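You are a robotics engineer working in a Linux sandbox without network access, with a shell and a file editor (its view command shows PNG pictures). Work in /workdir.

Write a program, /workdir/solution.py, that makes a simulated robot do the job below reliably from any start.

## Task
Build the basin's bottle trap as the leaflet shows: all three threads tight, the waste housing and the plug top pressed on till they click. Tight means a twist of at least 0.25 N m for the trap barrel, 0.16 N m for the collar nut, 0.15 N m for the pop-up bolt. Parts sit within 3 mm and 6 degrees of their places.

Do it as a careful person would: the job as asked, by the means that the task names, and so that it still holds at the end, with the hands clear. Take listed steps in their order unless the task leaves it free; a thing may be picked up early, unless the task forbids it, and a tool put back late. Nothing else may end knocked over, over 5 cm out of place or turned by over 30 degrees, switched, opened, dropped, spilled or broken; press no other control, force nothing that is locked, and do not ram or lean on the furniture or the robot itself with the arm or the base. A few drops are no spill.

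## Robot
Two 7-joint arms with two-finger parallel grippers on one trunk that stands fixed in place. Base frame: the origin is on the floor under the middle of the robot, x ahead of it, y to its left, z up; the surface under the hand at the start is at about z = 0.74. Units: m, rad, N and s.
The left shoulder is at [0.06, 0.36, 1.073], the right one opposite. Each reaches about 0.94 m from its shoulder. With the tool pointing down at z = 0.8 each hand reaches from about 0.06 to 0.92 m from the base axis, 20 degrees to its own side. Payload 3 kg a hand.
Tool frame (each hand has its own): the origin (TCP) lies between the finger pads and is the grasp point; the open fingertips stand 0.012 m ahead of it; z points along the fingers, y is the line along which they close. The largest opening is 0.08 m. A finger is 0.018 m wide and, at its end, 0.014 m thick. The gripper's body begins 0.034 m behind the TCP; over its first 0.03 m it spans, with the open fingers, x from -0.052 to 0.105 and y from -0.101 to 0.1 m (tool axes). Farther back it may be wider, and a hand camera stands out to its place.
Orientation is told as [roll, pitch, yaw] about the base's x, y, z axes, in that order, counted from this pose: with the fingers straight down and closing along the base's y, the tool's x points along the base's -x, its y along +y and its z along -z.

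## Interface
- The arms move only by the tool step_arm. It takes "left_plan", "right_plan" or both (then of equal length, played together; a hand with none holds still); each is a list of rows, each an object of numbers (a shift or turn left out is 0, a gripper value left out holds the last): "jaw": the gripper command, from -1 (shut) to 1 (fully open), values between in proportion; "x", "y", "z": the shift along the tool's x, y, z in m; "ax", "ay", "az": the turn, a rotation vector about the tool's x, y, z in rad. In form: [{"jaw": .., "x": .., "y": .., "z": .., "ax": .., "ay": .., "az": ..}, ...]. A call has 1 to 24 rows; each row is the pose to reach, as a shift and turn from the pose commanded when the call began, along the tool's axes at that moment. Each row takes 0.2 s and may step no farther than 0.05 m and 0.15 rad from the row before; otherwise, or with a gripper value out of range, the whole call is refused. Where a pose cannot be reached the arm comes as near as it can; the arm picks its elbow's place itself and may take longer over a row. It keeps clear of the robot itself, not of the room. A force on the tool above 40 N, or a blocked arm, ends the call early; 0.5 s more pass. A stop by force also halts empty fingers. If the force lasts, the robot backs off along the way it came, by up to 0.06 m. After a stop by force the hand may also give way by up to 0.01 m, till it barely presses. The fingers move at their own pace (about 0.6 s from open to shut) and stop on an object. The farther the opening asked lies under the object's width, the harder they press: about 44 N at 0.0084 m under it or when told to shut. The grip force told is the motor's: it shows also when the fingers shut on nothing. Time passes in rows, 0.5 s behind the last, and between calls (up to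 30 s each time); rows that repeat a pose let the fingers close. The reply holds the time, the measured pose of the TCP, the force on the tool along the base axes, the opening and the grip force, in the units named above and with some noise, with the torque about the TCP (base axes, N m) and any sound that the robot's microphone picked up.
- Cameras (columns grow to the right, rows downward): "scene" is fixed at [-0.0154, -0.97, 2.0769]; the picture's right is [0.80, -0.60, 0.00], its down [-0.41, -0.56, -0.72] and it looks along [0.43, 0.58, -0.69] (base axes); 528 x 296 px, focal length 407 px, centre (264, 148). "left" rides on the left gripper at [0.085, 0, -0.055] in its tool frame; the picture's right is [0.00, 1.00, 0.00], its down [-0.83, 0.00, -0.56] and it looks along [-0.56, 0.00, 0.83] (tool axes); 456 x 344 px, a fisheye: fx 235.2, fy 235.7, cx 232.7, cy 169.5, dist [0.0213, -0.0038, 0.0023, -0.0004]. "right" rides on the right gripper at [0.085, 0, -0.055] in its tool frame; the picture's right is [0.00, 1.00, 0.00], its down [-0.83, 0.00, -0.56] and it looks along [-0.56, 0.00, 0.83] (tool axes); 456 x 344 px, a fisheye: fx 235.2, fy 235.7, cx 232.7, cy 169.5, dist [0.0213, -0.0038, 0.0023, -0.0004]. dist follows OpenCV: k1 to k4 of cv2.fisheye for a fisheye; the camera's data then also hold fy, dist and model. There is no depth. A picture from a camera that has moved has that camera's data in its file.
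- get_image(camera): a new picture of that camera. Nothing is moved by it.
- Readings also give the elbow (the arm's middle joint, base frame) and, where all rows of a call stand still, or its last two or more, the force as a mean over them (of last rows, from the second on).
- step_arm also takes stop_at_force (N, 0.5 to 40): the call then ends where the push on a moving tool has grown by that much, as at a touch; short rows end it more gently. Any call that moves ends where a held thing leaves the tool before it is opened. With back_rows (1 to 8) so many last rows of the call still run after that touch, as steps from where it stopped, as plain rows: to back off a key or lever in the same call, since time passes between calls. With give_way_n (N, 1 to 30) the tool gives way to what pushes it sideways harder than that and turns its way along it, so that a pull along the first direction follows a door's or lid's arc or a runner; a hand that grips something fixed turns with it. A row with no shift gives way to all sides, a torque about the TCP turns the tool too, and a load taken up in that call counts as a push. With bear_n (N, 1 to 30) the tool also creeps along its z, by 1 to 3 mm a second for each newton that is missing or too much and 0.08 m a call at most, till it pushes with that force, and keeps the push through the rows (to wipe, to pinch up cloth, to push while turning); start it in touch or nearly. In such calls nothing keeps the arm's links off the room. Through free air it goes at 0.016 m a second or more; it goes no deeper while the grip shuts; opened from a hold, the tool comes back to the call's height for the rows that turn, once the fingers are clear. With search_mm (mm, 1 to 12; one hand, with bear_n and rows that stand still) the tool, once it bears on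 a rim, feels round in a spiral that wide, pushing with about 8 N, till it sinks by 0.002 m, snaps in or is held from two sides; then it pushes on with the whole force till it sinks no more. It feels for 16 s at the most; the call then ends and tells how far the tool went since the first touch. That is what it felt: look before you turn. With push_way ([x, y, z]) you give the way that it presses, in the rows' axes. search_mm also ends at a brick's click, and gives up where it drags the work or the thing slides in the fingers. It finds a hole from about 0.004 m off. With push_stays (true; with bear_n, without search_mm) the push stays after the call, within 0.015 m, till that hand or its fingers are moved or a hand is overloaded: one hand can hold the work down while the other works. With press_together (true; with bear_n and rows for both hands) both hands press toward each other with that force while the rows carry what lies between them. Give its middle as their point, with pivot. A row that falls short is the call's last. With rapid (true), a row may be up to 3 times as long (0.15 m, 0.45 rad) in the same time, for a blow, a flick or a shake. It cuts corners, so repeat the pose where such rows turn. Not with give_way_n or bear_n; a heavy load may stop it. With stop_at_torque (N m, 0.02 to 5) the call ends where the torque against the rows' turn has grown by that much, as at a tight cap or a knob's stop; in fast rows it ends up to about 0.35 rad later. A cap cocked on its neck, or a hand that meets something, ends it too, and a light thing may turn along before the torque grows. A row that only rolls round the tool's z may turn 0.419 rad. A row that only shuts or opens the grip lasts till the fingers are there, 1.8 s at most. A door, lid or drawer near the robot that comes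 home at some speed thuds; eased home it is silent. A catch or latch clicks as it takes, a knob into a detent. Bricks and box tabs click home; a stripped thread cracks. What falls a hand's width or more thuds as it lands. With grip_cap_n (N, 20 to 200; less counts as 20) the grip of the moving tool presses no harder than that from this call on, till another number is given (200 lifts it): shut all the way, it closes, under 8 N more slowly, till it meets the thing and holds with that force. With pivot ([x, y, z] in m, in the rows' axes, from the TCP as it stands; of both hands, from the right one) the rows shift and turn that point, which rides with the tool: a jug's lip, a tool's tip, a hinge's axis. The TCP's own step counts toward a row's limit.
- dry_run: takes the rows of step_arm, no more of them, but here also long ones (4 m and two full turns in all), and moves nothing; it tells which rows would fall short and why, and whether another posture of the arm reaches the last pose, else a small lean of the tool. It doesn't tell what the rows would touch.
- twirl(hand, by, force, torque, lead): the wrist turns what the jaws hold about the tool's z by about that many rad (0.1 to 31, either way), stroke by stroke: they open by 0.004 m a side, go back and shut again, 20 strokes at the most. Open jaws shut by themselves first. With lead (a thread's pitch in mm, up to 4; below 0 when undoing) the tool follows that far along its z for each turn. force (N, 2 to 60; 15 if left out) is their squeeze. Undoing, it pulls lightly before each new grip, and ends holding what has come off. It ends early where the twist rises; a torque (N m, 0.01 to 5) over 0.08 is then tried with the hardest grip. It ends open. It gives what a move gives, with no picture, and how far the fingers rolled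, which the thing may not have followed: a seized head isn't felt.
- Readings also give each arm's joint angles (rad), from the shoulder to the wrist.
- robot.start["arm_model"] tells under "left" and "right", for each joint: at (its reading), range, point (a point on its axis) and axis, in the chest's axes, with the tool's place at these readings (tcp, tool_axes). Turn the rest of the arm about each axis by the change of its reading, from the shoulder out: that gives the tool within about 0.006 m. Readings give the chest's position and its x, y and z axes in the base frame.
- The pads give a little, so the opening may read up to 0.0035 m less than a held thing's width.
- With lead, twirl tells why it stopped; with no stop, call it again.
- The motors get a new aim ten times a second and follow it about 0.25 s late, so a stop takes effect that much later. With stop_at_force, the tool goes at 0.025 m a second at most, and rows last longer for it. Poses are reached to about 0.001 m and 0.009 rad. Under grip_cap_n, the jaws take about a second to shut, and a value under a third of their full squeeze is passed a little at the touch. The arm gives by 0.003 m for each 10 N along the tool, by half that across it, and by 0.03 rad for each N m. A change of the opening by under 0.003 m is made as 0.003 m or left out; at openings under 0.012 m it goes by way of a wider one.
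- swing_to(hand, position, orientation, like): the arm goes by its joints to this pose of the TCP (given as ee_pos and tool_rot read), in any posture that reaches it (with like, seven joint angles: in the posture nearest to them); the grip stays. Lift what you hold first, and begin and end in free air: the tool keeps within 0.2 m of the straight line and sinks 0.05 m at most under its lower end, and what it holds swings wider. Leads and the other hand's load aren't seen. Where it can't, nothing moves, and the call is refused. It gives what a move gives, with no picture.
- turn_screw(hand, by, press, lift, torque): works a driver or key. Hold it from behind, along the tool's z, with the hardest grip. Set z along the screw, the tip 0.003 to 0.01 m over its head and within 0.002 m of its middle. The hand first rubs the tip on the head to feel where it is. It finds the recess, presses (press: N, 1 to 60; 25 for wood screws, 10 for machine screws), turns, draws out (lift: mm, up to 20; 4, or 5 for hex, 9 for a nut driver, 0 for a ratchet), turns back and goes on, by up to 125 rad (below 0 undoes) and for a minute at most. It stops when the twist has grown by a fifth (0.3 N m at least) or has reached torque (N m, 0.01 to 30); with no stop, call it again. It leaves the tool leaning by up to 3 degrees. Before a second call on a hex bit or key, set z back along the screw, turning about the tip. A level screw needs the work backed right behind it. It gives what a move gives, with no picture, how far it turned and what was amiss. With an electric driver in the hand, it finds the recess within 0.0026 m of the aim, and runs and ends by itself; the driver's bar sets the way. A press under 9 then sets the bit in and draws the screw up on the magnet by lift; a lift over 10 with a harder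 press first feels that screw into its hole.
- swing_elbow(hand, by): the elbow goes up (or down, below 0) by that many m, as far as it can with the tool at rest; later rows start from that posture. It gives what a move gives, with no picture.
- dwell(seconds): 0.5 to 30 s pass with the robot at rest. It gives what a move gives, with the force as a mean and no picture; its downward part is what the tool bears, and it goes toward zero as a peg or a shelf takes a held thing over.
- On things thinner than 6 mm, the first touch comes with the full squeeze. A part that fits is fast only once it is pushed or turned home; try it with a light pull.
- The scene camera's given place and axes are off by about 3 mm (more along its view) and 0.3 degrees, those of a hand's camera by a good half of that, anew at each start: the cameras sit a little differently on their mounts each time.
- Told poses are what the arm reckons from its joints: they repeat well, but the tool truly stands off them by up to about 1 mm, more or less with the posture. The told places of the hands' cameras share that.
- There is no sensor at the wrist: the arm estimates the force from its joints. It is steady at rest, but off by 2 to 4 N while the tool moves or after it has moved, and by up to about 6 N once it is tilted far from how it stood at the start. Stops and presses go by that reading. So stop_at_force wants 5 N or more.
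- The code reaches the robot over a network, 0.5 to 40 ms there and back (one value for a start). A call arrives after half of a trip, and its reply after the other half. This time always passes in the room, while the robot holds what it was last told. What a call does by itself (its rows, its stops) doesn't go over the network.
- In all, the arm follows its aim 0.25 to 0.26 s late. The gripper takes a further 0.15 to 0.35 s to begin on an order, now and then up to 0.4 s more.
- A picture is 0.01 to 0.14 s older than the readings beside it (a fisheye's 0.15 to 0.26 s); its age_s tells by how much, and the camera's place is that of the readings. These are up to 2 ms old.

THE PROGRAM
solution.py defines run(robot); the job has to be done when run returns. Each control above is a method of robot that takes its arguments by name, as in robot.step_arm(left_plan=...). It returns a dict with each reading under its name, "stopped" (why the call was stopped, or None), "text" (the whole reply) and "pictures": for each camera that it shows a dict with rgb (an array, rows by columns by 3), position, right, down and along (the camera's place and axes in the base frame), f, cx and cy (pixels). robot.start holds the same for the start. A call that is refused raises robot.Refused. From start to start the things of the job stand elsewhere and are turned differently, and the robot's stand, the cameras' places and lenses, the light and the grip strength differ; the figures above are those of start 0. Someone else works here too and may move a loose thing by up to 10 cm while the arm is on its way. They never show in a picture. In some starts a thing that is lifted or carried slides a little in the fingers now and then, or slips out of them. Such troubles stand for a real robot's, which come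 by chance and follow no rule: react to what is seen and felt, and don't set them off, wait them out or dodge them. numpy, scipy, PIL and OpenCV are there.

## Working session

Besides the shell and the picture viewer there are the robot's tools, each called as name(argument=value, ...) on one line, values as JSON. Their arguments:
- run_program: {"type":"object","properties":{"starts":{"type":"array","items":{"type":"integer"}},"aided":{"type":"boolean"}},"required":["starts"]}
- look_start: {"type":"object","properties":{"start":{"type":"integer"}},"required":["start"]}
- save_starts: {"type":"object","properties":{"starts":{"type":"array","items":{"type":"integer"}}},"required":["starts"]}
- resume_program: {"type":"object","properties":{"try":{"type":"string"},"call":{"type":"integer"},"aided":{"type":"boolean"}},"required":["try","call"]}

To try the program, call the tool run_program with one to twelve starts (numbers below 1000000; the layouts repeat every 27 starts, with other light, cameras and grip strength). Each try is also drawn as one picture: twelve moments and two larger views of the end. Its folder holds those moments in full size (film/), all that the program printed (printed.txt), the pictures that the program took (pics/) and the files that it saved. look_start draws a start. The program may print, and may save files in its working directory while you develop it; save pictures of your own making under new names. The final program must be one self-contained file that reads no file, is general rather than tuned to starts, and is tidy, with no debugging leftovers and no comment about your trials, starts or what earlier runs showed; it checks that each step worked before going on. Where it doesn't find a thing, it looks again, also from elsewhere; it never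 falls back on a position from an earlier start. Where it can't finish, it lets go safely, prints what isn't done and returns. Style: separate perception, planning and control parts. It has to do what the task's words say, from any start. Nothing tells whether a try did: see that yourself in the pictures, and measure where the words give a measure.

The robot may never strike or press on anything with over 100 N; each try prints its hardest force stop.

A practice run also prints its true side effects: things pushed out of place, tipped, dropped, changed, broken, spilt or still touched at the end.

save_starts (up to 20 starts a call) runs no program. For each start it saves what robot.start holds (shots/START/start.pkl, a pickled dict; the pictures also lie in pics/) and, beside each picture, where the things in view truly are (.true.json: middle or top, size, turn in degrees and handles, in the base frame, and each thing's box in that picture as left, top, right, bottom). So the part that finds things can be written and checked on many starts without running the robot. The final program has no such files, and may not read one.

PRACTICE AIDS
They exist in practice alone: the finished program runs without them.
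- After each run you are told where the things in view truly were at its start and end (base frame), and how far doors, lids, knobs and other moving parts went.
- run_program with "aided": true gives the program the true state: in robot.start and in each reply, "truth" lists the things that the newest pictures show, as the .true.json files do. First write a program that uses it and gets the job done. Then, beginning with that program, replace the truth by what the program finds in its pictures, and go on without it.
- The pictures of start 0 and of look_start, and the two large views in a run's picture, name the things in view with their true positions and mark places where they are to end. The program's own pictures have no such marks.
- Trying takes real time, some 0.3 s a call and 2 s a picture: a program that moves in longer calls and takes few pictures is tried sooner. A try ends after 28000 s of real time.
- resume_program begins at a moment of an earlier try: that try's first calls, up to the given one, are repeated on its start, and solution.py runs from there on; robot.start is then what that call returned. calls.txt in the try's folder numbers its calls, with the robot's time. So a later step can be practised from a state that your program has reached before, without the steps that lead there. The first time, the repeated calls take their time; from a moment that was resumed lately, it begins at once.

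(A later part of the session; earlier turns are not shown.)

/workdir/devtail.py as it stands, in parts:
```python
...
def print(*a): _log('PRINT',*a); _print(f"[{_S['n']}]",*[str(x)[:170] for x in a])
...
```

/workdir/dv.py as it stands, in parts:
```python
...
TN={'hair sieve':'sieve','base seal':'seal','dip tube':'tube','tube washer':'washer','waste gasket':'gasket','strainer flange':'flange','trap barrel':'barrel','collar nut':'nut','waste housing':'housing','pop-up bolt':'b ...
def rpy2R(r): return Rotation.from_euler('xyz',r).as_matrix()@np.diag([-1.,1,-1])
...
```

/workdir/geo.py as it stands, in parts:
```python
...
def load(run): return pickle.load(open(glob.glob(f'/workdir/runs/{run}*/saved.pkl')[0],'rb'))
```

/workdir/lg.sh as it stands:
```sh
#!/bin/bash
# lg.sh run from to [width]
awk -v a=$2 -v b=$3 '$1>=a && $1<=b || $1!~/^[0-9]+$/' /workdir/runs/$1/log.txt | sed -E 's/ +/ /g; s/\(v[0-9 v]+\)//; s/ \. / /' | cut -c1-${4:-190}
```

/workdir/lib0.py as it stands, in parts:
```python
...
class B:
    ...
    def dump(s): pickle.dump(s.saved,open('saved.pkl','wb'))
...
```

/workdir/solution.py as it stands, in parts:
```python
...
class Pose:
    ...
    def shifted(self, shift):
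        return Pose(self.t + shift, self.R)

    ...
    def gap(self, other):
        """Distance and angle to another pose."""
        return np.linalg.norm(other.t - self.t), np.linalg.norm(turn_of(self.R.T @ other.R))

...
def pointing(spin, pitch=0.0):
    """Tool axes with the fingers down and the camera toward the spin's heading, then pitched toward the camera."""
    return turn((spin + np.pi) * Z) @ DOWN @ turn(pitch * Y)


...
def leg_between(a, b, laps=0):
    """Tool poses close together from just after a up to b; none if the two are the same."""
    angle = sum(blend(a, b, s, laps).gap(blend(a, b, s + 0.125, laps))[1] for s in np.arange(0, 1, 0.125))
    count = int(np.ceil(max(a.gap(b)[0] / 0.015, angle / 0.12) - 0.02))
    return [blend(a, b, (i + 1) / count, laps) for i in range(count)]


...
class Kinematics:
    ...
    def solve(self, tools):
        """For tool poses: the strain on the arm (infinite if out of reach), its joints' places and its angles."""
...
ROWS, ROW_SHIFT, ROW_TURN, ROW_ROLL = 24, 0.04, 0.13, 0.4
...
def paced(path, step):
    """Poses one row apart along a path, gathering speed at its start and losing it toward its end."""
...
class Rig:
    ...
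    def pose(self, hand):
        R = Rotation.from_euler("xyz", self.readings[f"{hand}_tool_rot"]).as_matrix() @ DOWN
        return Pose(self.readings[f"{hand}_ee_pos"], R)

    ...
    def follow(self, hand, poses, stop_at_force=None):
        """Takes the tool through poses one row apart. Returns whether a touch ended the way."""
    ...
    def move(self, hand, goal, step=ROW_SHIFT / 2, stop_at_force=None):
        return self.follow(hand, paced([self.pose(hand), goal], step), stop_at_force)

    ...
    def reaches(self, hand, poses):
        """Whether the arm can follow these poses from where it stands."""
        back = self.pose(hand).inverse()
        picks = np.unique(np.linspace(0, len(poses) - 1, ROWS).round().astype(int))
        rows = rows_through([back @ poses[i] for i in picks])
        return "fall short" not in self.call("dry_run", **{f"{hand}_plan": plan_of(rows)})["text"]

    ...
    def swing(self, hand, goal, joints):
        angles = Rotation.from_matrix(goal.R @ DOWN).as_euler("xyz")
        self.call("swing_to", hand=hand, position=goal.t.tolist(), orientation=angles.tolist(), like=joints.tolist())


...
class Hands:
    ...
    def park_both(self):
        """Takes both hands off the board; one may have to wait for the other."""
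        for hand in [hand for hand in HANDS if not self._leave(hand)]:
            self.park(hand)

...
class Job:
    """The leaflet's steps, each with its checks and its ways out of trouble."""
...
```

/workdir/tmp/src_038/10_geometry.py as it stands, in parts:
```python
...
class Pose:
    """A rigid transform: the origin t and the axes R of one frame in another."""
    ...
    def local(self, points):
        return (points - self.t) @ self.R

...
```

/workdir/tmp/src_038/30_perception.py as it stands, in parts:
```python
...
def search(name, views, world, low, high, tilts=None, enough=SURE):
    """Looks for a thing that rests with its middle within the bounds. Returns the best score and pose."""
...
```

```bash
cd /workdir; cat > tmp/held2.py <<'E'
exec(open('/workdir/dv.py').read())
import re,sys
out=[]
for run in [r.split('/')[-1] for a in sys.argv[1:] for r in sorted(glob.glob(f'/workdir/runs/{a}_*'))]:
    S=pickle.load(open(f'/workdir/runs/{run}/saved.pkl','rb')); cur=None
    for l in open(f'/workdir/runs/{run}/log.txt'):
        w=l.split()
        if len(w)>2 and w[2] in('take','pass_over'): cur=[]; out.append((run,int(w[0]),cur))
        m=re.search(r'fit_held (\w+) <([^>]*)> v(\d+) -> \((\S+) <([^>]*)>\) d\[([^\]]*)\] a(\S+) mid\[([^\]]*)\]',l)
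        if m and cur is not None:
            name=m.group(1); s=S[int(m.group(3))]; r=s['read']; h=s['cam']; tool=Pose(r[h+'_ee_pos'],rpy2R(r[h+'_tool_rot']))
            raw={TN[t['name']]:t for t in (s['truth'] or []) if t['name'] in TN}
            if name not in raw: continue
            true=tool.local(np.array(raw[name]['centre']))*1000; est=tool.local(np.array(eval('['+m.group(8)+']')))*1000
            cur.append((name,int(m.group(3)),float(m.group(4)),np.array(eval('['+m.group(6)+']'))*1000,float(m.group(7)),true,est,raw[name]['tilt']))
pickle.dump(out,open('tmp/held2.pkl','wb'))
n=0
for run,call,c in out:
    if not c: continue
    n+=1
    moved=max(np.linalg.norm(x[5]-c[0][5]) for x in c); said=max(np.linalg.norm(x[3]) for x in c); ang=max(x[4] for x in c); err=np.linalg.norm(c[-1][5]-c[-1][6])
    if moved>2 or said>2 or ang>0.06 or err>2.5:
        print(run,call,c[0][0],' | '.join(f'v{x[1]} s{x[2]:.2f} d{np.linalg.norm(x[3]):.1f} a{x[4]:.2f} T{x[5][[0,2]].round(0)} E{(x[6]-x[5])[[0,2]].round(0)} t{x[7]}' for x in c))
print(n)
E
python tmp/held2.py 036 038 | sed 's/\. /  /g; s/\.\]/]/g; s/  */ /g' | cut -c1-260
```

```text
036_start0 125 seal v32 s0.74 d3.5 a0.03 T[-0 11] E[-0 -1] t25 | v34 s0.65 d0.8 a0.01 T[-0 10] E[-0 -0] t1
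036_start0 162 barrel v41 s0.52 d2.8 a0.00 T[-31 14] E[ 1 -0] t93 | v42 s0.56 d0.0 a0.00 T[-31 14] E[ 1 -0] t92
036_start0 185 barrel v46 s0.56 d2.1 a0.02 T[-29 27] E[-2 0] t93 | v48 s0.54 d0.9 a0.01 T[-30 27] E[-2 -0] t1
036_start0 355 tube v65 s0.61 d9.5 a0.01 T[ 6 48] E[ 0 -1] t1 | v67 s0.66 d0.3 a0.01 T[ 5 47] E[ 1 -0] t0
036_start0 770 bolt v138 s0.50 d0.9 a0.00 T[-14 7] E[ 2 -1] t91 | v140 s0.43 d0.8 a0.01 T[-15 6] E[3 1] t2 | v141 s0.58 d0.6 a0.01 T[-15 7] E[3 0] t1 | v142 s0.52 d0.2 a0.01 T[-15 7] E[ 2 -1] t89
036_start0 865 bolt v146 s0.46 d4.5 a0.06 T[-15 5] E[ 2 -2] t94 | v148 s0.53 d2.5 a0.03 T[-15 5] E[3 0] t4 | v149 s0.54 d0.3 a0.01 T[-16 4] E[3 1] t2 | v150 s0.55 d1.0 a0.03 T[-15 4] E[3 0] t2 | v151 s0.57 d0.5 a0.01 T[-15 4] E[3 0] t2 | v152 s0.57 d0.2 a0.00 
036_start1 59 sieve v16 s0.47 d1.6 a0.03 T[-4 32] E[ 1 -0] t1 | v18 s0.46 d1.5 a0.01 T[-5 34] E[ 2 -2] t1
036_start10 1478 gasket v159 s0.78 d0.8 a0.01 T[-0 11] E[-0 0] t0 | v161 s0.68 d1.8 a0.01 T[ 1 14] E[-1 -0] t0
036_start10 1508 flange v166 s0.70 d1.4 a0.00 T[0 7] E[-1 1] t0 | v168 s0.62 d1.8 a0.01 T[0 9] E[0 1] t1 | v169 s0.62 d0.7 a0.02 T[-0 9] E[-0 1] t1 | v170 s0.66 d0.3 a0.03 T[0 9] E[-1 1] t2
036_start10 1675 bolt v189 s0.39 d0.6 a0.01 T[-14 13] E[ 3 -1] t90
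036_start10 1709 bolt v197 s0.36 d3.6 a0.01 T[-11 3] E[-2 2] t90 | v199 s0.49 d0.7 a0.01 T[-10 4] E[-3 2] t0
036_start10 2047 plug v218 s0.62 d4.4 a0.15 T[-0 6] E[-0 4] t19 | v220 s0.60 d1.0 a0.01 T[-0 6] E[-1 4] t5
036_start11 151 barrel v37 s0.52 d2.3 a0.03 T[-29 28] E[-1 -0] t93 | v39 s0.58 d0.5 a0.00 T[-28 28] E[-2 -0] t1
036_start15 138 seal v33 s0.71 d0.7 a0.00 T[ 1 12] E[0 0] t0 | v35 s0.68 d0.5 a0.01 T[ 0 12] E[1 1] t0
036_start15 204 barrel v48 s0.46 d1.9 a0.02 T[-37 5] E[ 1 -3] t94 | v49 s0.51 d0.6 a0.01 T[-37 5] E[-0 -2] t93
036_start15 228 barrel v53 s0.41 d1.8 a0.02 T[-35 7] E[-1 -1] t92 | v55 s0.38 d0.9 a0.01 T[-34 8] E[-2 -1] t1
036_start15 477 washer v77 s0.47 d3.4 a0.10 T[ 3 12] E[ 2 -1] t3 | v79 s0.47 d0.2 a0.00 T[ 4 12] E[ 1 -1] t1
036_start15 513 nut v84 s0.79 d1.0 a0.00 T[-1 14] E[1 0] t0 | v86 s0.68 d1.0 a0.01 T[ 1 13] E[-1 1] t0
036_start15 857 bolt v139 s0.38 d0.7 a0.03 T[-12 3] E[-0 -0] t90 | v141 s0.26 d3.8 a0.00 T[-12 2] E[-3 3] t2
036_start15 1164 plug v153 s0.72 d0.8 a0.01 T[-5 8] E[3 1] t0 | v155 s0.58 d0.8 a0.01 T[-4 8] E[3 1] t4
036_start2 169 seal v43 s0.69 d4.4 a0.02 T[ 0 11] E[-2 4] t0 | v45 s0.70 d0.7 a0.01 T[-1 12] E[-1 3] t1
036_start2 249 barrel v58 s0.36 d0.9 a0.01 T[-33 11] E[-1 3] t102 | v60 s0.40 d0.7 a0.01 T[-33 12] E[-1 2] t1
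036_start2 421 washer v80 s0.36 d0.9 a0.00 T[ 0 11] E[-0 1] t1 | v82 s0.33 d0.2 a0.01 T[ 0 10] E[-0 1] t0
036_start2 483 washer v96 s0.34 d2.2 a0.03 T[ 0 11] E[1 2] t20 | v98 s0.32 d0.2 a0.00 T[ 1 11] E[0 2] t5
036_start4 176 barrel v43 s0.57 d1.1 a0.01 T[33 7] E[0 1] t92 | v44 s0.56 d0.3 a0.00 T[33 7] E[-0 1] t90
036_start4 767 flange v128 s0.66 d0.9 a0.00 T[-1 7] E[-0 0] t1 | v130 s0.49 d3.2 a0.01 T[-0 9] E[-0 1] t3 | v131 s0.52 d0.9 a0.10 T[0 9] E[-1 2] t6 | v132 s0.58 d0.5 a0.00 T[-0 9] E[-1 1] t2
036_start4 951 flange v144 s0.74 d0.2 a0.00 T[2 6] E[-2 1] t1 | v146 s0.66 d0.1 a0.00 T[2 6] E[-2 1] t0 | v147 s0.61 d1.2 a0.09 T[3 6] E[-2 2] t6 | v148 s0.72 d1.0 a0.05 T[3 7] E[-3 1] t4
036_start4 1230 flange v168 s0.73 d1.2 a0.00 T[1 7] E[-1 1] t0 | v170 s0.53 d1.5 a0.00 T[ 1 10] E[-1 -0] t2
036_start4 1325 bolt v188 s0.53 d3.0 a0.01 T[-12 3] E[-1 2] t89 | v190 s0.54 d0.3 a0.00 T[-12 3] E[-1 1] t1
036_start5 803 bolt v132 s0.38 d1.3 a0.03 T[-13 3] E[1 1] t90 | v134 s0.47 d2.9 a0.04 T[-14 4] E[3 1] t1
036_start6 96 seal v25 s0.73 d2.5 a0.01 T[ 1 13] E[-1 1] t0 | v27 s0.63 d1.2 a0.03 T[ 0 11] E[-0 2] t0
036_start6 768 bolt v146 s0.39 d2.1 a0.03 T[-9 2] E[-1 2] t91 | v148 s0.40 d0.4 a0.00 T[-9 2] E[-1 2] t1
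036_start6 964 plug v171 s0.58 d4.4 a0.10 T[-2 6] E[-1 3] t0 | v173 s0.62 d0.5 a0.00 T[-2 6] E[0 3] t5
036_start8 189 barrel v47 s0.64 d1.5 a0.03 T[-31 22] E[-2 1] t92 | v49 s0.48 d0.7 a0.00 T[-30 21] E[-2 1] t1
036_start8 365 washer v71 s0.63 d4.8 a0.06 T[-6 11] E[ 3 -2] t20 | v72 s0.63 d0.1 a0.00 T[-6 12] E[ 3 -3] t20 | v73 s0.63 d0.0 a0.00 T[-6 12] E[ 3 -3] t20 | v74 s0.62 d0.1 a0.00 T[-6 12] E[ 3 -3] t20 | v75 s0.63 d0.0 a0.00 T[-6 12] E[ 3 -3] t20 | v76 s0.63 d0.
038_start12 154 barrel v40 s0.56 d0.4 a0.01 T[33 0] E[0 2] t91 | v41 s0.56 d0.5 a0.00 T[34 -1] E[0 3] t90
038_start12 176 barrel v45 s0.41 d0.2 a0.00 T[-32 15] E[-2 0] t93 | v47 s0.48 d20.4 a0.27 T[-33 15] E[-9 10] t0
038_start12 271 barrel v69 s0.57 d1.2 a0.01 T[35 9] E[-1 -5] t110 | v70 s0.46 d0.5 a0.00 T[35 9] E[-0 -5] t89
038_start12 296 barrel v74 s0.38 d2.3 a0.01 T[-34 6] E[-0 -1] t93 | v76 s0.38 d0.6 a0.01 T[-34 5] E[-0 -1] t0
038_start12 757 bolt v148 s0.49 d3.1 a0.03 T[-14 2] E[1 2] t90 | v150 s0.59 d0.4 a0.00 T[-14 3] E[1 2] t2
038_start13 189 barrel v43 s0.56 d2.1 a0.03 T[-32 23] E[1 1] t93 | v45 s0.46 d1.3 a0.02 T[-32 22] E[0 2] t2
038_start13 593 washer v118 s0.43 d0.4 a0.00 T[0 8] E[1 3] t33 | v120 s0.50 d0.5 a0.00 T[1 8] E[0 3] t3
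038_start14 66 bolt v19 s0.47 d2.8 a0.00 T[-8 3] E[-3 2] t90 | v20 s0.45 d0.2 a0.00 T[-8 3] E[-3 2] t90
038_start14 900 plug v151 s0.54 d5.3 a0.14 T[-1 8] E[0 3] t1
038_start14 932 plug v158 s0.64 d0.4 a0.00 T[-0 8] E[-1 -0] t0 | v160 s0.66 d0.5 a0.01 T[1 8] E[-2 0] t1
038_start16 199 barrel v49 s0.39 d0.9 a0.01 T[-33 14] E[-0 1] t108 | v51 s0.49 d16.6 a0.19 T[-34 15] E[-3 10] t2
038_start16 265 barrel v67 s0.43 d0.5 a0.00 T[-33 11] E[-1 -3] t116 | v69 s0.38 d0.3 a0.00 T[-34 11] E[-1 -3] t1
038_start16 698 flange v134 s0.69 d0.4 a0.00 T[ 2 12] E[-2 1] t0 | v136 s0.63 d0.3 a0.00 T[ 2 12] E[-3 1] t0
038_start16 739 bolt v144 s0.55 d3.3 a0.01 T[-14 4] E[1 2] t90 | v146 s0.64 d0.3 a0.00 T[-14 3] E[1 3] t1
038_start17 157 barrel v37 s0.33 d1.0 a0.02 T[-35 10] E[ 2 -2] t93 | v39 s0.40 d3.9 a0.00 T[-35 9] E[-1 1] t1
038_start17 485 washer v92 s0.16 d4.1 a0.26 T[42 58] E[-41 -50] t0 | v94 s0.17 d4.5 a0.09 T[26 70] E[-25 -62] t0
038_start17 516 nut v99 s0.74 d0.6 a0.00 T[ 1 13] E[-0 0] t0 | v101 s0.63 d2.6 a0.01 T[ 2 13] E[-2 1] t0
038_start18 559 gasket v90 s0.74 d0.6 a0.00 T[ 1 10] E[-1 1] t1 | v92 s0.74 d0.5 a0.00 T[-0 10] E[0 2] t1
038_start18 630 bolt v107 s0.37 d3.3 a0.05 T[-11 4] E[-1 1] t90 | v109 s0.34 d0.3 a0.00 T[-11 3] E[-1 2] t3
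038_start20 629 bolt v109 s0.40 d0.3 a0.01 T[-15 5] E[2 0] t90 | v111 s0.32 d14.9 a0.31 T[-15 6] E[2 6] t1
038_start22 59 washer v16 s0.56 d2.8 a0.01 T[ 1 10] E[-1 0] t3 | v17 s0.54 d0.1 a0.00 T[ 1 10] E[-1 0] t3
038_start22 183 barrel v47 s0.33 d0.9 a0.01 T[-36 13] E[ 2 -1] t93 | v49 s0.26 d0.2 a0.01 T[-35 15] E[ 1 -3] t7
038_start22 829 bolt v143 s0.27 d0.1 a0.01 T[-14 3] E[2 0] t90 | v145 s0.42 d3.7 a0.01 T[-14 3] E[-0 2] t0
038_start22 1002 plug v160 s0.57 d7.7 a0.15 T[3 7] E[-5 6] t24 | v162 s0.48 d0.1 a0.00 T[3 8] E[-5 5] t7
038_start23 697 bolt v125 s0.43 d4.0 a0.04 T[-13 4] E[1 1] t90 | v127 s0.59 d0.4 a0.01 T[-13 4] E[0 1] t3
038_start23 866 plug v140 s0.65 d3.2 a0.11 T[1 7] E[-0 3] t0 | v142 s0.62 d0.1 a0.00 T[1 7] E[-1 3] t6
038_start7 632 bolt v107 s0.42 d2.2 a0.00 T[-7 4] E[-3 1] t90 | v108 s0.44 d0.1 a0.00 T[-7 3] E[-3 2] t88
038_start7 829 plug v127 s0.48 d3.8 a0.10 T[-0 5] E[-2 4] t0 | v129 s0.60 d0.2 a0.00 T[0 5] E[-2 4] t6
038_start9 67 bolt v19 s0.27 d4.3 a0.30 T[28 6] E[-3 6] t94 | v20 s0.32 d8.0 a0.27 T[29 6] E[-5 6] t78
038_start9 654 bolt v116 s0.49 d2.7 a0.01 T[-10 3] E[-4 2] t90 | v118 s0.43 d0.1 a0.00 T[-11 3] E[-3 2] t1
258
```

```bash
cd /workdir; cat > tmp/sinks.py <<'E'
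import glob,re,sys
for f in sorted(glob.glob(f'/workdir/runs/{sys.argv[1]}_*/log.txt')):
    cur=None;out=[]
    for l in open(f):
        w=l.split()
        if len(w)<4: continue
        if w[2]=='put_on': cur=[];out.append((w[4],w[0],cur))
        if w[2]=='release_trap': cur=[];out.append(('trap',w[0],cur))
        if w[2]=='sink' and cur is not None: cur.append(round(float(w[-1 if not w[-1].startswith('cpu') else -2])*1000,1))
    print(f.split('/')[-2],' '.join(f"{n}{c if len(c)<6 else str(c[:2])+'..'+str(len(c))+'..'+str(c[-1])}" for n,k,c in out if c).replace(', ',','))
E
python tmp/sinks.py 038; grep -h "While" runs/038_start1[26]/printed.txt; ./lg.sh 038_start12 205 250 200 | grep -v 'travel\|_leave\|swing\|look_at'
```

```text
038_start12 sieve[-4.3] seal[0.1] barrel[-3.8] barrel[-0.1] trap[0.1] tube[-0.1] washer[0.2] nut[-0.2] housing[-0.7] gasket[0.5] flange[-4.2] bolt[1.1,0.2] plug[-0.3]
038_start13 sieve[-3.6] seal[1.2] barrel[-0.1] trap[16.6,19.1,0.3] tube[1.0] washer[-0.2] washer[1.5] washer[0.9]
038_start14 sieve[-4.3] seal[1.5] barrel[-0.2] trap[0.1] tube[-0.4] washer[1.4] nut[-0.2] housing[0.2] gasket[1.2] flange[-4.2] bolt[-0.2,0.2] plug[0.1]
038_start16 sieve[-4.4] seal[0.2] barrel[-2.0] barrel[0.4] trap[-1.4] tube[-0.8] washer[0.2] nut[-0.6] housing[-0.5] gasket[0.2] flange[-3.8] bolt[0.7,0.4] plug[-0.6]
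038_start17 sieve[-3.6] seal[0.5] barrel[-0.8] trap[-0.7] tube[55.9,-0.3] washer[0.5] washer[-3.8] nut[-1.3]
038_start18 sieve[-3.7] seal[0.7] barrel[-1.1] trap[0.8] tube[-0.6] washer[0.8] nut[-0.2] housing[-0.9] gasket[0.4] flange[-3.5] bolt[-1.1,7.0]..6..0.6 plug[-0.2]
038_start20 sieve[-3.5] seal[0.4] barrel[-0.6] trap[1.1] tube[-0.2] washer[0.0] nut[-0.8] housing[-0.3] gasket[-0.0] flange[-4.3] bolt[-2.9,7.1]..15..6.6
038_start21 sieve[-4.0] seal[0.4] barrel[-1.0] trap[0.6] tube[0.5] washer[0.3] nut[-0.2] housing[-0.2] gasket[-0.0] flange[-4.4] bolt[1.5,0.5] plug[-0.2]
038_start22 sieve[-4.3] seal[0.2] barrel[2.3,2.4]..14..2.6 trap[-0.2] tube[0.0] washer[0.3] nut[-0.2] housing[-0.4] gasket[0.5] flange[-3.8] bolt[0.1,0.1] plug[5.9,5.6]..14..4.8
038_start23 sieve[-4.3] seal[-0.1] barrel[-1.0] trap[0.3] tube[-0.6] washer[0.0] nut[-0.1] housing[-0.5] gasket[0.2] flange[-3.8] bolt[0.6,0.1] plug[-0.8]
038_start7 sieve[-4.5] seal[-0.1] barrel[-1.0] trap[1.3] tube[-0.1] washer[0.2] nut[-0.1] housing[-0.4] gasket[0.3] flange[-5.1] bolt[0.4,0.3] plug[-2.0]
038_start9 sieve[-4.3] seal[-0.1] barrel[-0.5] trap[-0.6] tube[-0.2] washer[0.4] nut[-0.4] housing[0.3] gasket[0.2] flange[-4.5] bolt[-2.6,0.2] plug[0.4]
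[210] While fitting the barrel: the barrel does not sit right on the trap
[248] While fitting the barrel: something is in the fingers' way
[44] While finding the parts: the board with the holder is not to be seen
[227] While fitting the barrel: the barrel does not sit right on the trap
 210 318 fit_on_trap barrel  -> (0 <738.4 63.5 791.7 t18.3 x25>) mid[0.7565, 0.0818, 0.8223] TRUTH [0.804, 0.135, 0.775] t111 y-6.0 cpu9
 210 318 PRINT While fitting the barrel: the barrel does not sit right on the trap
 210 318 recover
 210 318 relocate barrel [0.7402, 0.0702, 0.837]
 219 337 fit_on_trap barrel  -> (0 <740.8 71.0 798.0 t17.7 x-67>) mid[0.7521, 0.0652, 0.836] TRUTH [0.804, 0.135, 0.775] t111 y-6.0 cpu8
 219 337 find barrel [0.7402, 0.0702, 0.837]
 225 352 search barrel  [0.6102, -0.0598] [0.8702, 0.2002] -> (0.606 <788.0 102.8 793.1 t111.7 x-7>) mid[0.8042, 0.1341, 0.7741] TRUTH [0.804, 0.135, 0.775] t111 y-6.0 cpu12
 225 352 check_last_step
 231 371 fit_on_trap seal  -> (0.5645 <740.7 69.5 790.3 t0.5 x-0>) mid[0.7407, 0.0695, 0.7927] TRUTH [0.74, 0.069, 0.792] t0 y-86.0 
 231 371 ===== barrel real588 cpu85
 231 371 inspect barrel
 237 377 refit barrel <788.0 102.8 797.8 t111.7 x-7>  -> (0.5503 <787.2 102.2 795.1 t111.6 x-7>) mid[0.804, 0.1335, 0.7768] TRUTH [0.804, 0.135, 0.775] t111 y-6.0 
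 237 377 search barrel  [0.7628, 0.1112] [0.8128, 0.1612] -> (0.6529 <788.0 102.6 793.2 t111.6 x-7>) mid[0.8044, 0.134, 0.7745] TRUTH [0.804, 0.135, 0.775] t111 y-6.0 cpu5
 237 377 to_trap barrel () -> Carry(2.1 left G<-1.5 -2.6 69.5 t90.0 x60>w0.04) 
 241 387 refit barrel <788.0 102.6 797.1 t111.6 x-7>  -> (0.6485 <788.2 103.0 792.8 t111.5 x-4>) mid[0.8051, 0.1352, 0.7761] TRUTH [0.804, 0.135, 0.775] t111 y-6.0 
 244 389 refit barrel <788.2 103.0 792.8 t111.5 x-4>  -> (0.6288 <788.3 102.4 792.8 t111.7 x-5>) mid[0.8051, 0.1344, 0.7757] TRUTH [0.804, 0.135, 0.775] t111 y-6.0 
 244 389 take left barrel G<-1.5 -2.6 69.5 t90.0 x60>w0.04
 248 397 feel left <787.1 168.0 769.8 t153.1 x90> -> 0.003654 at<786.5 169.9 772.9 t152.8 x91> F[-1.0, 0.7, 7.4] 
 248 397 PRINT While fitting the barrel: something is in the fingers' way
 248 397 recover
 248 397 let_go left 0.0521 0.04
 250 399 relocate barrel [0.7881, 0.1358, 0.7795]
 250 399 find barrel [0.7881, 0.1358, 0.7795]
```

```bash
cd /workdir; grep -n "While\|tight" runs/038_start17/printed.txt | cut -c1-120 | head -8; awk '$3=="tighten" && $4=="nut" {print $1}' runs/038_start17/log.txt | head -2; ls runs/038_start17/state*; ./lg.sh 038_start17 600 700 200 | grep -v 'look_at' | cut -c1-200 | head -50
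```

```text
1:[306] The barrel is tight with a twist of 0.53 N m
2:[421] While fitting the washer: the washer does not sit right on the trap
3:[456] While fitting the washer: the washer does not sit right on the trap
4:[639] While fitting the nut: the right hand has no free way
5:[663] While fitting the nut: the right hand has no free way
6:[687] While fitting the nut: the right hand has no free way
7:[711] While fitting the nut: the right hand has no free way
8:[735] While fitting the nut: the right hand has no free way
599
649
runs/038_start17/state105.pkl
runs/038_start17/state140.pkl
runs/038_start17/state271.pkl
runs/038_start17/state315.pkl
runs/038_start17/state354.pkl
runs/038_start17/state430.pkl
runs/038_start17/state465.pkl
runs/038_start17/state49.pkl
runs/038_start17/state508.pkl
runs/038_start17/state599.pkl
runs/038_start17/state649.pkl
runs/038_start17/state673.pkl
runs/038_start17/state697.pkl
runs/038_start17/state72.pkl
runs/038_start17/state721.pkl
runs/038_start17/state745.pkl
runs/038_start17/state769.pkl
runs/038_start17/state793.pkl
 603 976 aim_at nut  -> True <790.2 -28.7 856.9 t0.6 x-0>TRUTH [0.79, -0.03, 0.867] t0 y70.0 
 606 980 feel right <790.2 -28.7 879.4 t180.0 x-75> -> 0.000836 at<790.7 -28.7 880.1 t179.7 x-75> F[-0.1, -0.2, 0.4] 
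 608 982 wind nut (1.886 right <0.0 0.0 22.5 t180.0 x-75> 3.272) 2.094
 609 983 grip right 0.05 30 -> None w0.0486 f29.4 
 610 984 push right 0.006 -> None z0.8787 F[-2.2, -1.2, 8.9] 
 612 988 push right -0.006 -> None z0.8785 F[0.8, -1.2, -0.3] 
 615 990 travel right <778.3 -36.3 977.8 t162.0 x30> 0.08
 620 1000 travel right <782.8 -42.8 977.6 t180.0 x-120> 0.08
 623 1005 fit_on_trap barrel  -> (0.5566 <790.4 -28.6 792.2 t0.4 x103>) mid[0.7865, -0.0112, 0.8281] TRUTH [0.786, -0.013, 0.831] t0 y102.0 cpu6
 623 1005 fit_on_trap nut  -> (0.5882 <790.1 -28.2 855.8 t0.4 x-0>) mid[0.7901, -0.0282, 0.8663] TRUTH [0.79, -0.029, 0.867] t0 y-50.0 
 623 1005 outlet_turn nut -> 0 
 623 1005 travel left <761.8 99.4 843.9 t100.0 x-77> 0.048 [7]
 623 1005 _leave right
 628 1023 travel right <790.1 -28.2 929.5 t180.0 x-30> 0.062 [7] False
 630 1025 TEXT right hand would fall short: row 19, 20, 21 (row 19: the arm is stretched; short by 0.005 m and 0.017 rad; another posture of the arm reaches the last pose)
 631 1025 TEXT right hand would fall short: row 19, 20, 21, 22 (row 19: the arm is stretched; short by 0.01 m and 0.052 rad; another posture of the arm reaches the last pose)
 632 1025 TEXT right hand would fall short: row 18, 19, 20, 21 (row 18: the arm is stretched; short by 0.005 m and 0.017 rad; another posture of the arm reaches the last pose)
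 633 1025 TEXT right hand would fall short: row 18, 19, 20, 21, 22 (row 18: the arm is stretched; short by 0.011 m and 0.052 rad; another posture of the arm reaches the last pose)
 634 1025 TEXT right hand would fall short: row 18, 19, 20, 21, 22 (row 18: the arm is stretched; short by 0.018 m and 0.087 rad; another posture of the arm reaches the last pose)
 635 1025 TEXT right hand would fall short: row 17, 18, 19, 20, 21, 22 (row 17: the arm is stretched; short by 0.008 m and 0.035 rad; another posture of the arm reaches the last pose)
 636 1025 TEXT right hand would fall short: row 21 (row 21: the arm is stretched; short by 0.008 m and 0.0 rad; another posture of the arm reaches the last pose)
 637 1025 TEXT right hand would fall short: row 20, 21, 22 (row 20: the arm is stretched; short by 0.005 m and 0.0 rad; another posture of the arm reaches the last pose)
 638 1025 TEXT right hand would fall short: row 20, 21, 22 (row 20: the arm is stretched; short by 0.009 m and 0.0 rad; another posture of the arm reaches the last pose)
 639 1025 TEXT right hand would fall short: row 20, 21, 22 (row 20: the arm is stretched; short by 0.015 m and 0.0 rad; another posture of the arm reaches the last pose)
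 639 1025 PRINT While fitting the nut: the right hand has no free way
 639 1025 recover
 639 1025 travel left <766.2 -15.4 930.4 t162.0 x-30> 0.08
 645 1039 travel left <785.8 -29.4 938.0 t162.0 x180> 0.08
 649 1047 fit_on_trap nut  -> (0.6364 <790.9 -29.6 855.3 t0.3 x-0>) mid[0.7909, -0.0296, 0.8658] TRUTH [0.79, -0.029, 0.867] t0 y-50.0 
 649 1047 ===== nut real2087 cpu360
 649 1047 tighten nut
 649 1047 outlet_turn nut -> 0 
 649 1047 travel left <761.8 99.4 843.9 t100.0 x-77> 0.048 [7]
 653 1057 travel right <790.9 -29.6 927.8 t180.0 x-23> 0.062 [7] False
 654 1057 TEXT right hand would fall short: row 19, 20, 21 (row 19: the arm is stretched; short by 0.005 m and 0.035 rad; another posture of the arm reaches the last pose)
 655 1057 TEXT right hand would fall short: row 20, 21, 22 (row 20: the arm is stretched; short by 0.015 m and 0.07 rad; another posture of the arm reaches the last pose)
 656 1057 TEXT right hand would fall short: row 18, 19, 20, 21, 22 (row 18: the arm is stretched; short by 0.006 m and 0.035 rad; another posture of the arm reaches the last pose)
 657 1057 TEXT right hand would fall short: row 19, 20, 21, 22 (row 19: the arm is stretched; short by 0.022 m and 0.122 rad; another posture of the arm reaches the last pose)
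 658 1057 TEXT right hand would fall short: row 18, 19, 20, 21, 22 (row 18: the arm is stretched; short by 0.02 m and 0.105 rad; another posture of the arm reaches the last pose)
 659 1057 TEXT right hand would fall short: row 18, 19, 20, 21, 22 (row 18: the arm is stretched; short by 0.027 m and 0.14 rad; another posture of the arm reaches the last pose)
 660 1057 TEXT right hand would fall short: row 21 (row 21: the arm is stretched; short by 0.008 m and 0.0 rad; another posture of the arm reaches the last pose)
 661 1057 TEXT right hand would fall short: row 21, 22 (row 21: the arm is stretched; short by 0.012 m and 0.0 rad; another posture of the arm reaches the last pose)
 662 1057 TEXT right hand would fall short: row 20, 21, 22 (row 20: the arm is stretched; short by 0.01 m and 0.0 rad; another posture of the arm reaches the last pose)
 663 1057 TEXT right hand would fall short: row 20, 21, 22, 23 (row 20: the arm is stretched; short by 0.015 m and 0.0 rad; another posture of the arm reaches the last pose)
 663 1057 PRINT While fitting the nut: the right hand has no free way
 663 1057 recover
 663 1057 travel left <766.2 -15.4 930.4 t162.0 x-30> 0.08
 669 1071 travel left <785.8 -29.4 938.0 t162.0 x180> 0.08
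 673 1079 fit_on_trap nut  -> (0.6024 <790.7 -29.5 856.0 t0.2 x-0>) mid[0.7907, -0.0295, 0.8665] TRUTH [0.79, -0.029, 0.867] t0 y-50.0 
 673 1079 ===== nut real2116 cpu363
```

```bash
cd /workdir; cat mk.py; cat > tmp/exp.py <<'E'

def run(robot):
    job=Job(robot); rig,hands,pl=job.rig,job.hands,job.planner
    hands.park_both()
    hand='right'; arm=pl.arms[hand]
    print('range',arm.low.round(2),arm.high.round(2)); print('parked',rig.readings[hand+'_joint angles'])
    def dry(goal):
        path=paced([rig.pose(hand),*leg_between(rig.pose(hand),goal)],ROW_SHIFT)
        return rig.reaches(hand,path)
    for z in (0.88,0.93,1.0):
        for spin in (-30,-100,-170):
            line=[]
            for x in np.arange(0.76,0.83,0.01):
                goal=Pose([x,-0.028,z],pointing(np.radians(spin)))
                s,_,j=arm.solve([goal]); line.append(f"{x:.2f}:{'ok' if dry(goal) else 'NO'}/{j[0,3]:.2f}{'!' if s[0]>99 else ''}")
            print(z,spin,' '.join(line))
    for x in (0.72,0.76,0.775,0.79,0.8):
        goal=Pose([x,-0.028,0.93],pointing(np.radians(-30)))
        try: rig.follow(hand,paced([rig.pose(hand),*leg_between(rig.pose(hand),goal)],ROW_SHIFT))
        except Setback as s: print(s)
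        print(x,rig.pose(hand).gap(goal),rig.readings[hand+'_joint angles'],arm.solve([goal])[2][0].round(2),rig.readings[hand+'_elbow'])
    goal=Pose([0.79,-0.028,0.93],pointing(np.radians(-30)))
    rig.move(hand,goal.shifted(-0.05*X))
    rig.swing(hand,goal.shifted(-0.03*X),arm.solve([goal.shifted(-0.03*X)])[2][0]); print(rig.readings[hand+'_joint angles'])
    print([dry(goal.shifted(d*X)) for d in (0,0.01,0.02)])
E
cat src/*.py tmp/exp.py > solution.py
```

```text
import sys,glob
src=''.join(open(f).read() for f in sorted(glob.glob('/workdir/src/*.py')))
if sys.argv[1]=='dev':
    res=sys.argv[2] if len(sys.argv)>2 and sys.argv[2]!='-' else None
    src+=f'\nRESUME={res!r}\n'+open('/workdir/devtail.py').read()
    if len(sys.argv)>3: src+='\n'+open(sys.argv[3]).read()
open('/workdir/solution.py','w').write(src); compile(src,'s','exec')
```

run_program(starts=[17], aided=true)

```text
start 17: the program ran to its end; ended at 18 s after 77 calls; force stops 0; side effects: none; picture: runs/039_start17/film.png
truly, at the start (base frame, m): hair sieve middle [0.846, 0.233, 0.777], turned 14.0 degrees; base seal middle [0.722, 0.105, 0.759], turned -90.0 degrees; dip tube middle [0.686, 0.308, 0.797], turned 119.0 degrees; tube washer middle [0.916, 0.206, 0.751], turned 164.0 degrees; waste gasket middle [0.722, -0.255, 0.76], turned -90.0 degrees; strainer flange middle [0.834, -0.268, 0.757], turned -84.0 degrees; trap barrel middle [0.764, 0.261, 0.772], turned 101.0 degrees; collar nut middle [0.685, 0.024, 0.758], turned -33.0 degrees; waste housing middle [0.871, -0.03, 0.769], turned 29.0 degrees; pop-up bolt middle [0.777, -0.41, 0.756], turned -122.0 degrees; plug top middle [0.698, -0.411, 0.755], turned 42.0 degrees
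truly, at the end (base frame, m): hair sieve middle [0.846, 0.233, 0.777], turned 14.0 degrees; base seal middle [0.722, 0.105, 0.759], turned -90.0 degrees; dip tube middle [0.686, 0.308, 0.797], turned 119.0 degrees; tube washer middle [0.916, 0.206, 0.751], turned 164.0 degrees; waste gasket middle [0.722, -0.255, 0.76], turned -90.0 degrees; strainer flange middle [0.834, -0.268, 0.757], turned -84.0 degrees; trap barrel middle [0.764, 0.261, 0.772], turned 101.0 degrees; collar nut middle [0.685, 0.024, 0.758], turned -33.0 degrees; waste housing middle [0.871, -0.03, 0.769], turned 29.0 degrees; pop-up bolt middle [0.777, -0.41, 0.756], turned -122.0 degrees; plug top middle [0.698, -0.411, 0.755], turned 42.0 degrees; trap base middle [0.79, -0.03, 0.776], turned -90.0 degrees; grey draining board middle [0.79, -0.03, 0.755], turned -90.0 degrees; bottle trap leaflet middle [1.084, -0.098, 0.873], turned -80.0 degrees; green draining board middle [0.99, 0.034, 0.602], turned 180.0 degrees
range [-2.86 -1.73 -2.86  0.1  -2.86 -0.58 -3.65] [2.86 1.73 2.86 3.04 2.86 3.12 2.08]
parked [-0.042, -0.141, -0.15, 2.428, -0.028, 0.853, -0.171]
0.88 -30 0.76:ok/1.07 0.77:ok/0.98 0.78:ok/0.86 0.79:ok/0.70 0.80:ok/0.55! 0.81:NO/0.55! 0.82:NO/0.55!
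0.88 -100 0.76:ok/1.07 0.77:ok/0.98 0.78:ok/0.87 0.79:ok/0.71 0.80:NO/0.55! 0.81:NO/0.55! 0.82:NO/0.55!
0.88 -170 0.76:ok/1.07 0.77:ok/0.98 0.78:ok/0.87 0.79:ok/0.71 0.80:NO/0.55! 0.81:NO/0.55! 0.82:NO/0.55!
0.93 -30 0.76:ok/1.04 0.77:ok/0.95 0.78:ok/0.82 0.79:ok/0.63! 0.80:NO/0.55! 0.81:NO/0.55! 0.82:NO/0.55!
0.93 -100 0.76:ok/1.04 0.77:ok/0.95 0.78:ok/0.82 0.79:ok/0.63! 0.80:NO/0.55! 0.81:NO/0.55! 0.82:NO/0.55!
0.93 -170 0.76:ok/1.04 0.77:ok/0.95 0.78:ok/0.83 0.79:ok/0.63! 0.80:NO/0.55! 0.81:NO/0.55! 0.82:NO/0.55!
1.0 -30 0.76:ok/0.93 0.77:ok/0.81 0.78:ok/0.60! 0.79:NO/0.55! 0.80:NO/0.55! 0.81:NO/0.55! 0.82:NO/0.55!
1.0 -100 0.76:ok/0.93 0.77:ok/0.81 0.78:ok/0.61! 0.79:NO/0.55! 0.80:NO/0.55! 0.81:NO/0.55! 0.82:NO/0.55!
1.0 -170 0.76:ok/0.94 0.77:ok/0.81 0.78:ok/0.61! 0.79:NO/0.55! 0.80:NO/0.55! 0.81:NO/0.55! 0.82:NO/0.55!
0.72 (np.float64(0.002163330765278358), np.float64(0.006166943382446981)) [0.262, 0.763, 0.288, 1.33, -0.229, 1.082, -2.04] [ 0.32  0.75  0.2   1.33 -0.16  1.08 -2.07] [0.3201, -0.2659, 1.2469]
0.76 (np.float64(0.0008062257748299228), np.float64(0.004689720848149664)) [0.281, 0.922, 0.276, 1.047, -0.23, 1.199, -2.082] [ 0.34  0.91  0.18  1.04 -0.16  1.2  -2.11] [0.342, -0.255, 1.201]
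0.775 (np.float64(0.0009433981132056771), np.float64(0.004121590155033746)) [0.298, 1.007, 0.267, 0.892, -0.232, 1.267, -2.103] [ 0.35  1.    0.18  0.89 -0.15  1.26 -2.13] [0.3499, -0.248, 1.1749]
0.79 (np.float64(0.0004242640687119063), np.float64(0.005382893382054569)) [0.342, 1.168, 0.251, 0.59, -0.236, 1.405, -2.133] [ 0.37  1.14  0.17  0.63 -0.15  1.38 -2.15] [0.3558, -0.233, 1.1239]
the right arm fell short of its aim
0.8 (np.float64(0.007106335201775943), np.float64(0.006166943382446981)) [0.367, 1.246, 0.23, 0.443, -0.223, 1.463, -2.159] [ 0.4   1.25  0.09  0.55 -0.09  1.47 -2.18] [0.3571, -0.2259, 1.0979]
[0.335, 0.915, 0.187, 1.044, -0.164, 1.194, -2.103]
[True, False, False]
```

```bash
cd /workdir; sed -n 1,110p src/10_geometry.py; grep -n "barred" src/*.py | wc -l
```

```text
"""Builds a basin's bottle trap from its loose parts with two arms.

Perception fits solids of revolution to the edges in the hand cameras' pictures.
Planning picks grasps and hand poses that the arms reach and that touch nothing.
Control moves the arms, guards every contact and works the threads.
The job goes through the leaflet's steps and checks each before the next.
"""
import copy
import time
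from collections import namedtuple
from functools import partial
from itertools import islice, pairwise, product

import cv2
import numpy as np
from scipy.spatial.transform import Rotation

# ======================================================================
# Geometry
# ======================================================================

X, Y, Z = np.eye(3)
HANDS = ("left", "right")
TABLE_Z = 0.740
BOARD_Z = TABLE_Z + 0.008
BOARD_HALF = np.array([0.1275, 0.37])
PAD_CENTRE, PAD_HALF = 0.003, 0.009
SPINS = np.linspace(0, 2 * np.pi, 24, endpoint=False)


def unit(v):
    return v / (np.linalg.norm(v, axis=-1, keepdims=True) + 1e-12)


def heading(angle):
    return np.array([np.cos(angle), np.sin(angle), 0.0])


def azimuth(v):
    return float(np.arctan2(v[1], v[0]))


def wrap(angle):
    return (angle + np.pi) % (2 * np.pi) - np.pi


def between(a, b):
    """The angle between two unit vectors."""
    return float(np.arccos(np.clip(a @ b, -1, 1)))


def turn(vector):
    """The rotation matrix of a rotation vector."""
    return cv2.Rodrigues(np.asarray(vector, float))[0]


def turn_of(matrix):
    """The rotation vector of a rotation matrix."""
    return Rotation.from_matrix(matrix).as_rotvec()


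def axes_from(z, x_hint):
    """Right-handed axes with the given z and with x as near as it can be to the hint."""
    z = unit(np.asarray(z, float))
    x = unit(x_hint - z * (z @ x_hint))
    return np.stack([x, np.cross(z, x), z], axis=1)


class Pose:
    """A rigid transform: the origin t and the axes R of one frame in another."""

    def __init__(self, t=(0, 0, 0), R=np.eye(3)):
        self.t, self.R = np.array(t, float), np.array(R, float)

    def __call__(self, points):
        return points @ self.R.T + self.t

    def __matmul__(self, other):
        return Pose(self(other.t), self.R @ other.R)

    def local(self, points):
        return (points - self.t) @ self.R

    def inverse(self):
        return Pose(-self.t @ self.R, self.R.T)

    def shifted(self, shift):
        return Pose(self.t + shift, self.R)

    def backed(self, distance):
        """The pose drawn back along its own z."""
        return self.shifted(-distance * self.axis)

    def at_height(self, z):
        return self.shifted((z - self.t[2]) * Z)

    def turned(self, vector, about):
        M = turn(vector)
        return Pose(about + M @ (self.t - about), M @ self.R)

    def gap(self, other):
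        """Distance and angle to another pose."""
        return np.linalg.norm(other.t - self.t), np.linalg.norm(turn_of(self.R.T @ other.R))

    def toward(self, other, share):
        return Pose(self.t + share * (other.t - self.t), self.R @ turn(share * turn_of(self.R.T @ other.R)))

    @property
    def axis(self):
        return self.R[:, 2]
13
```

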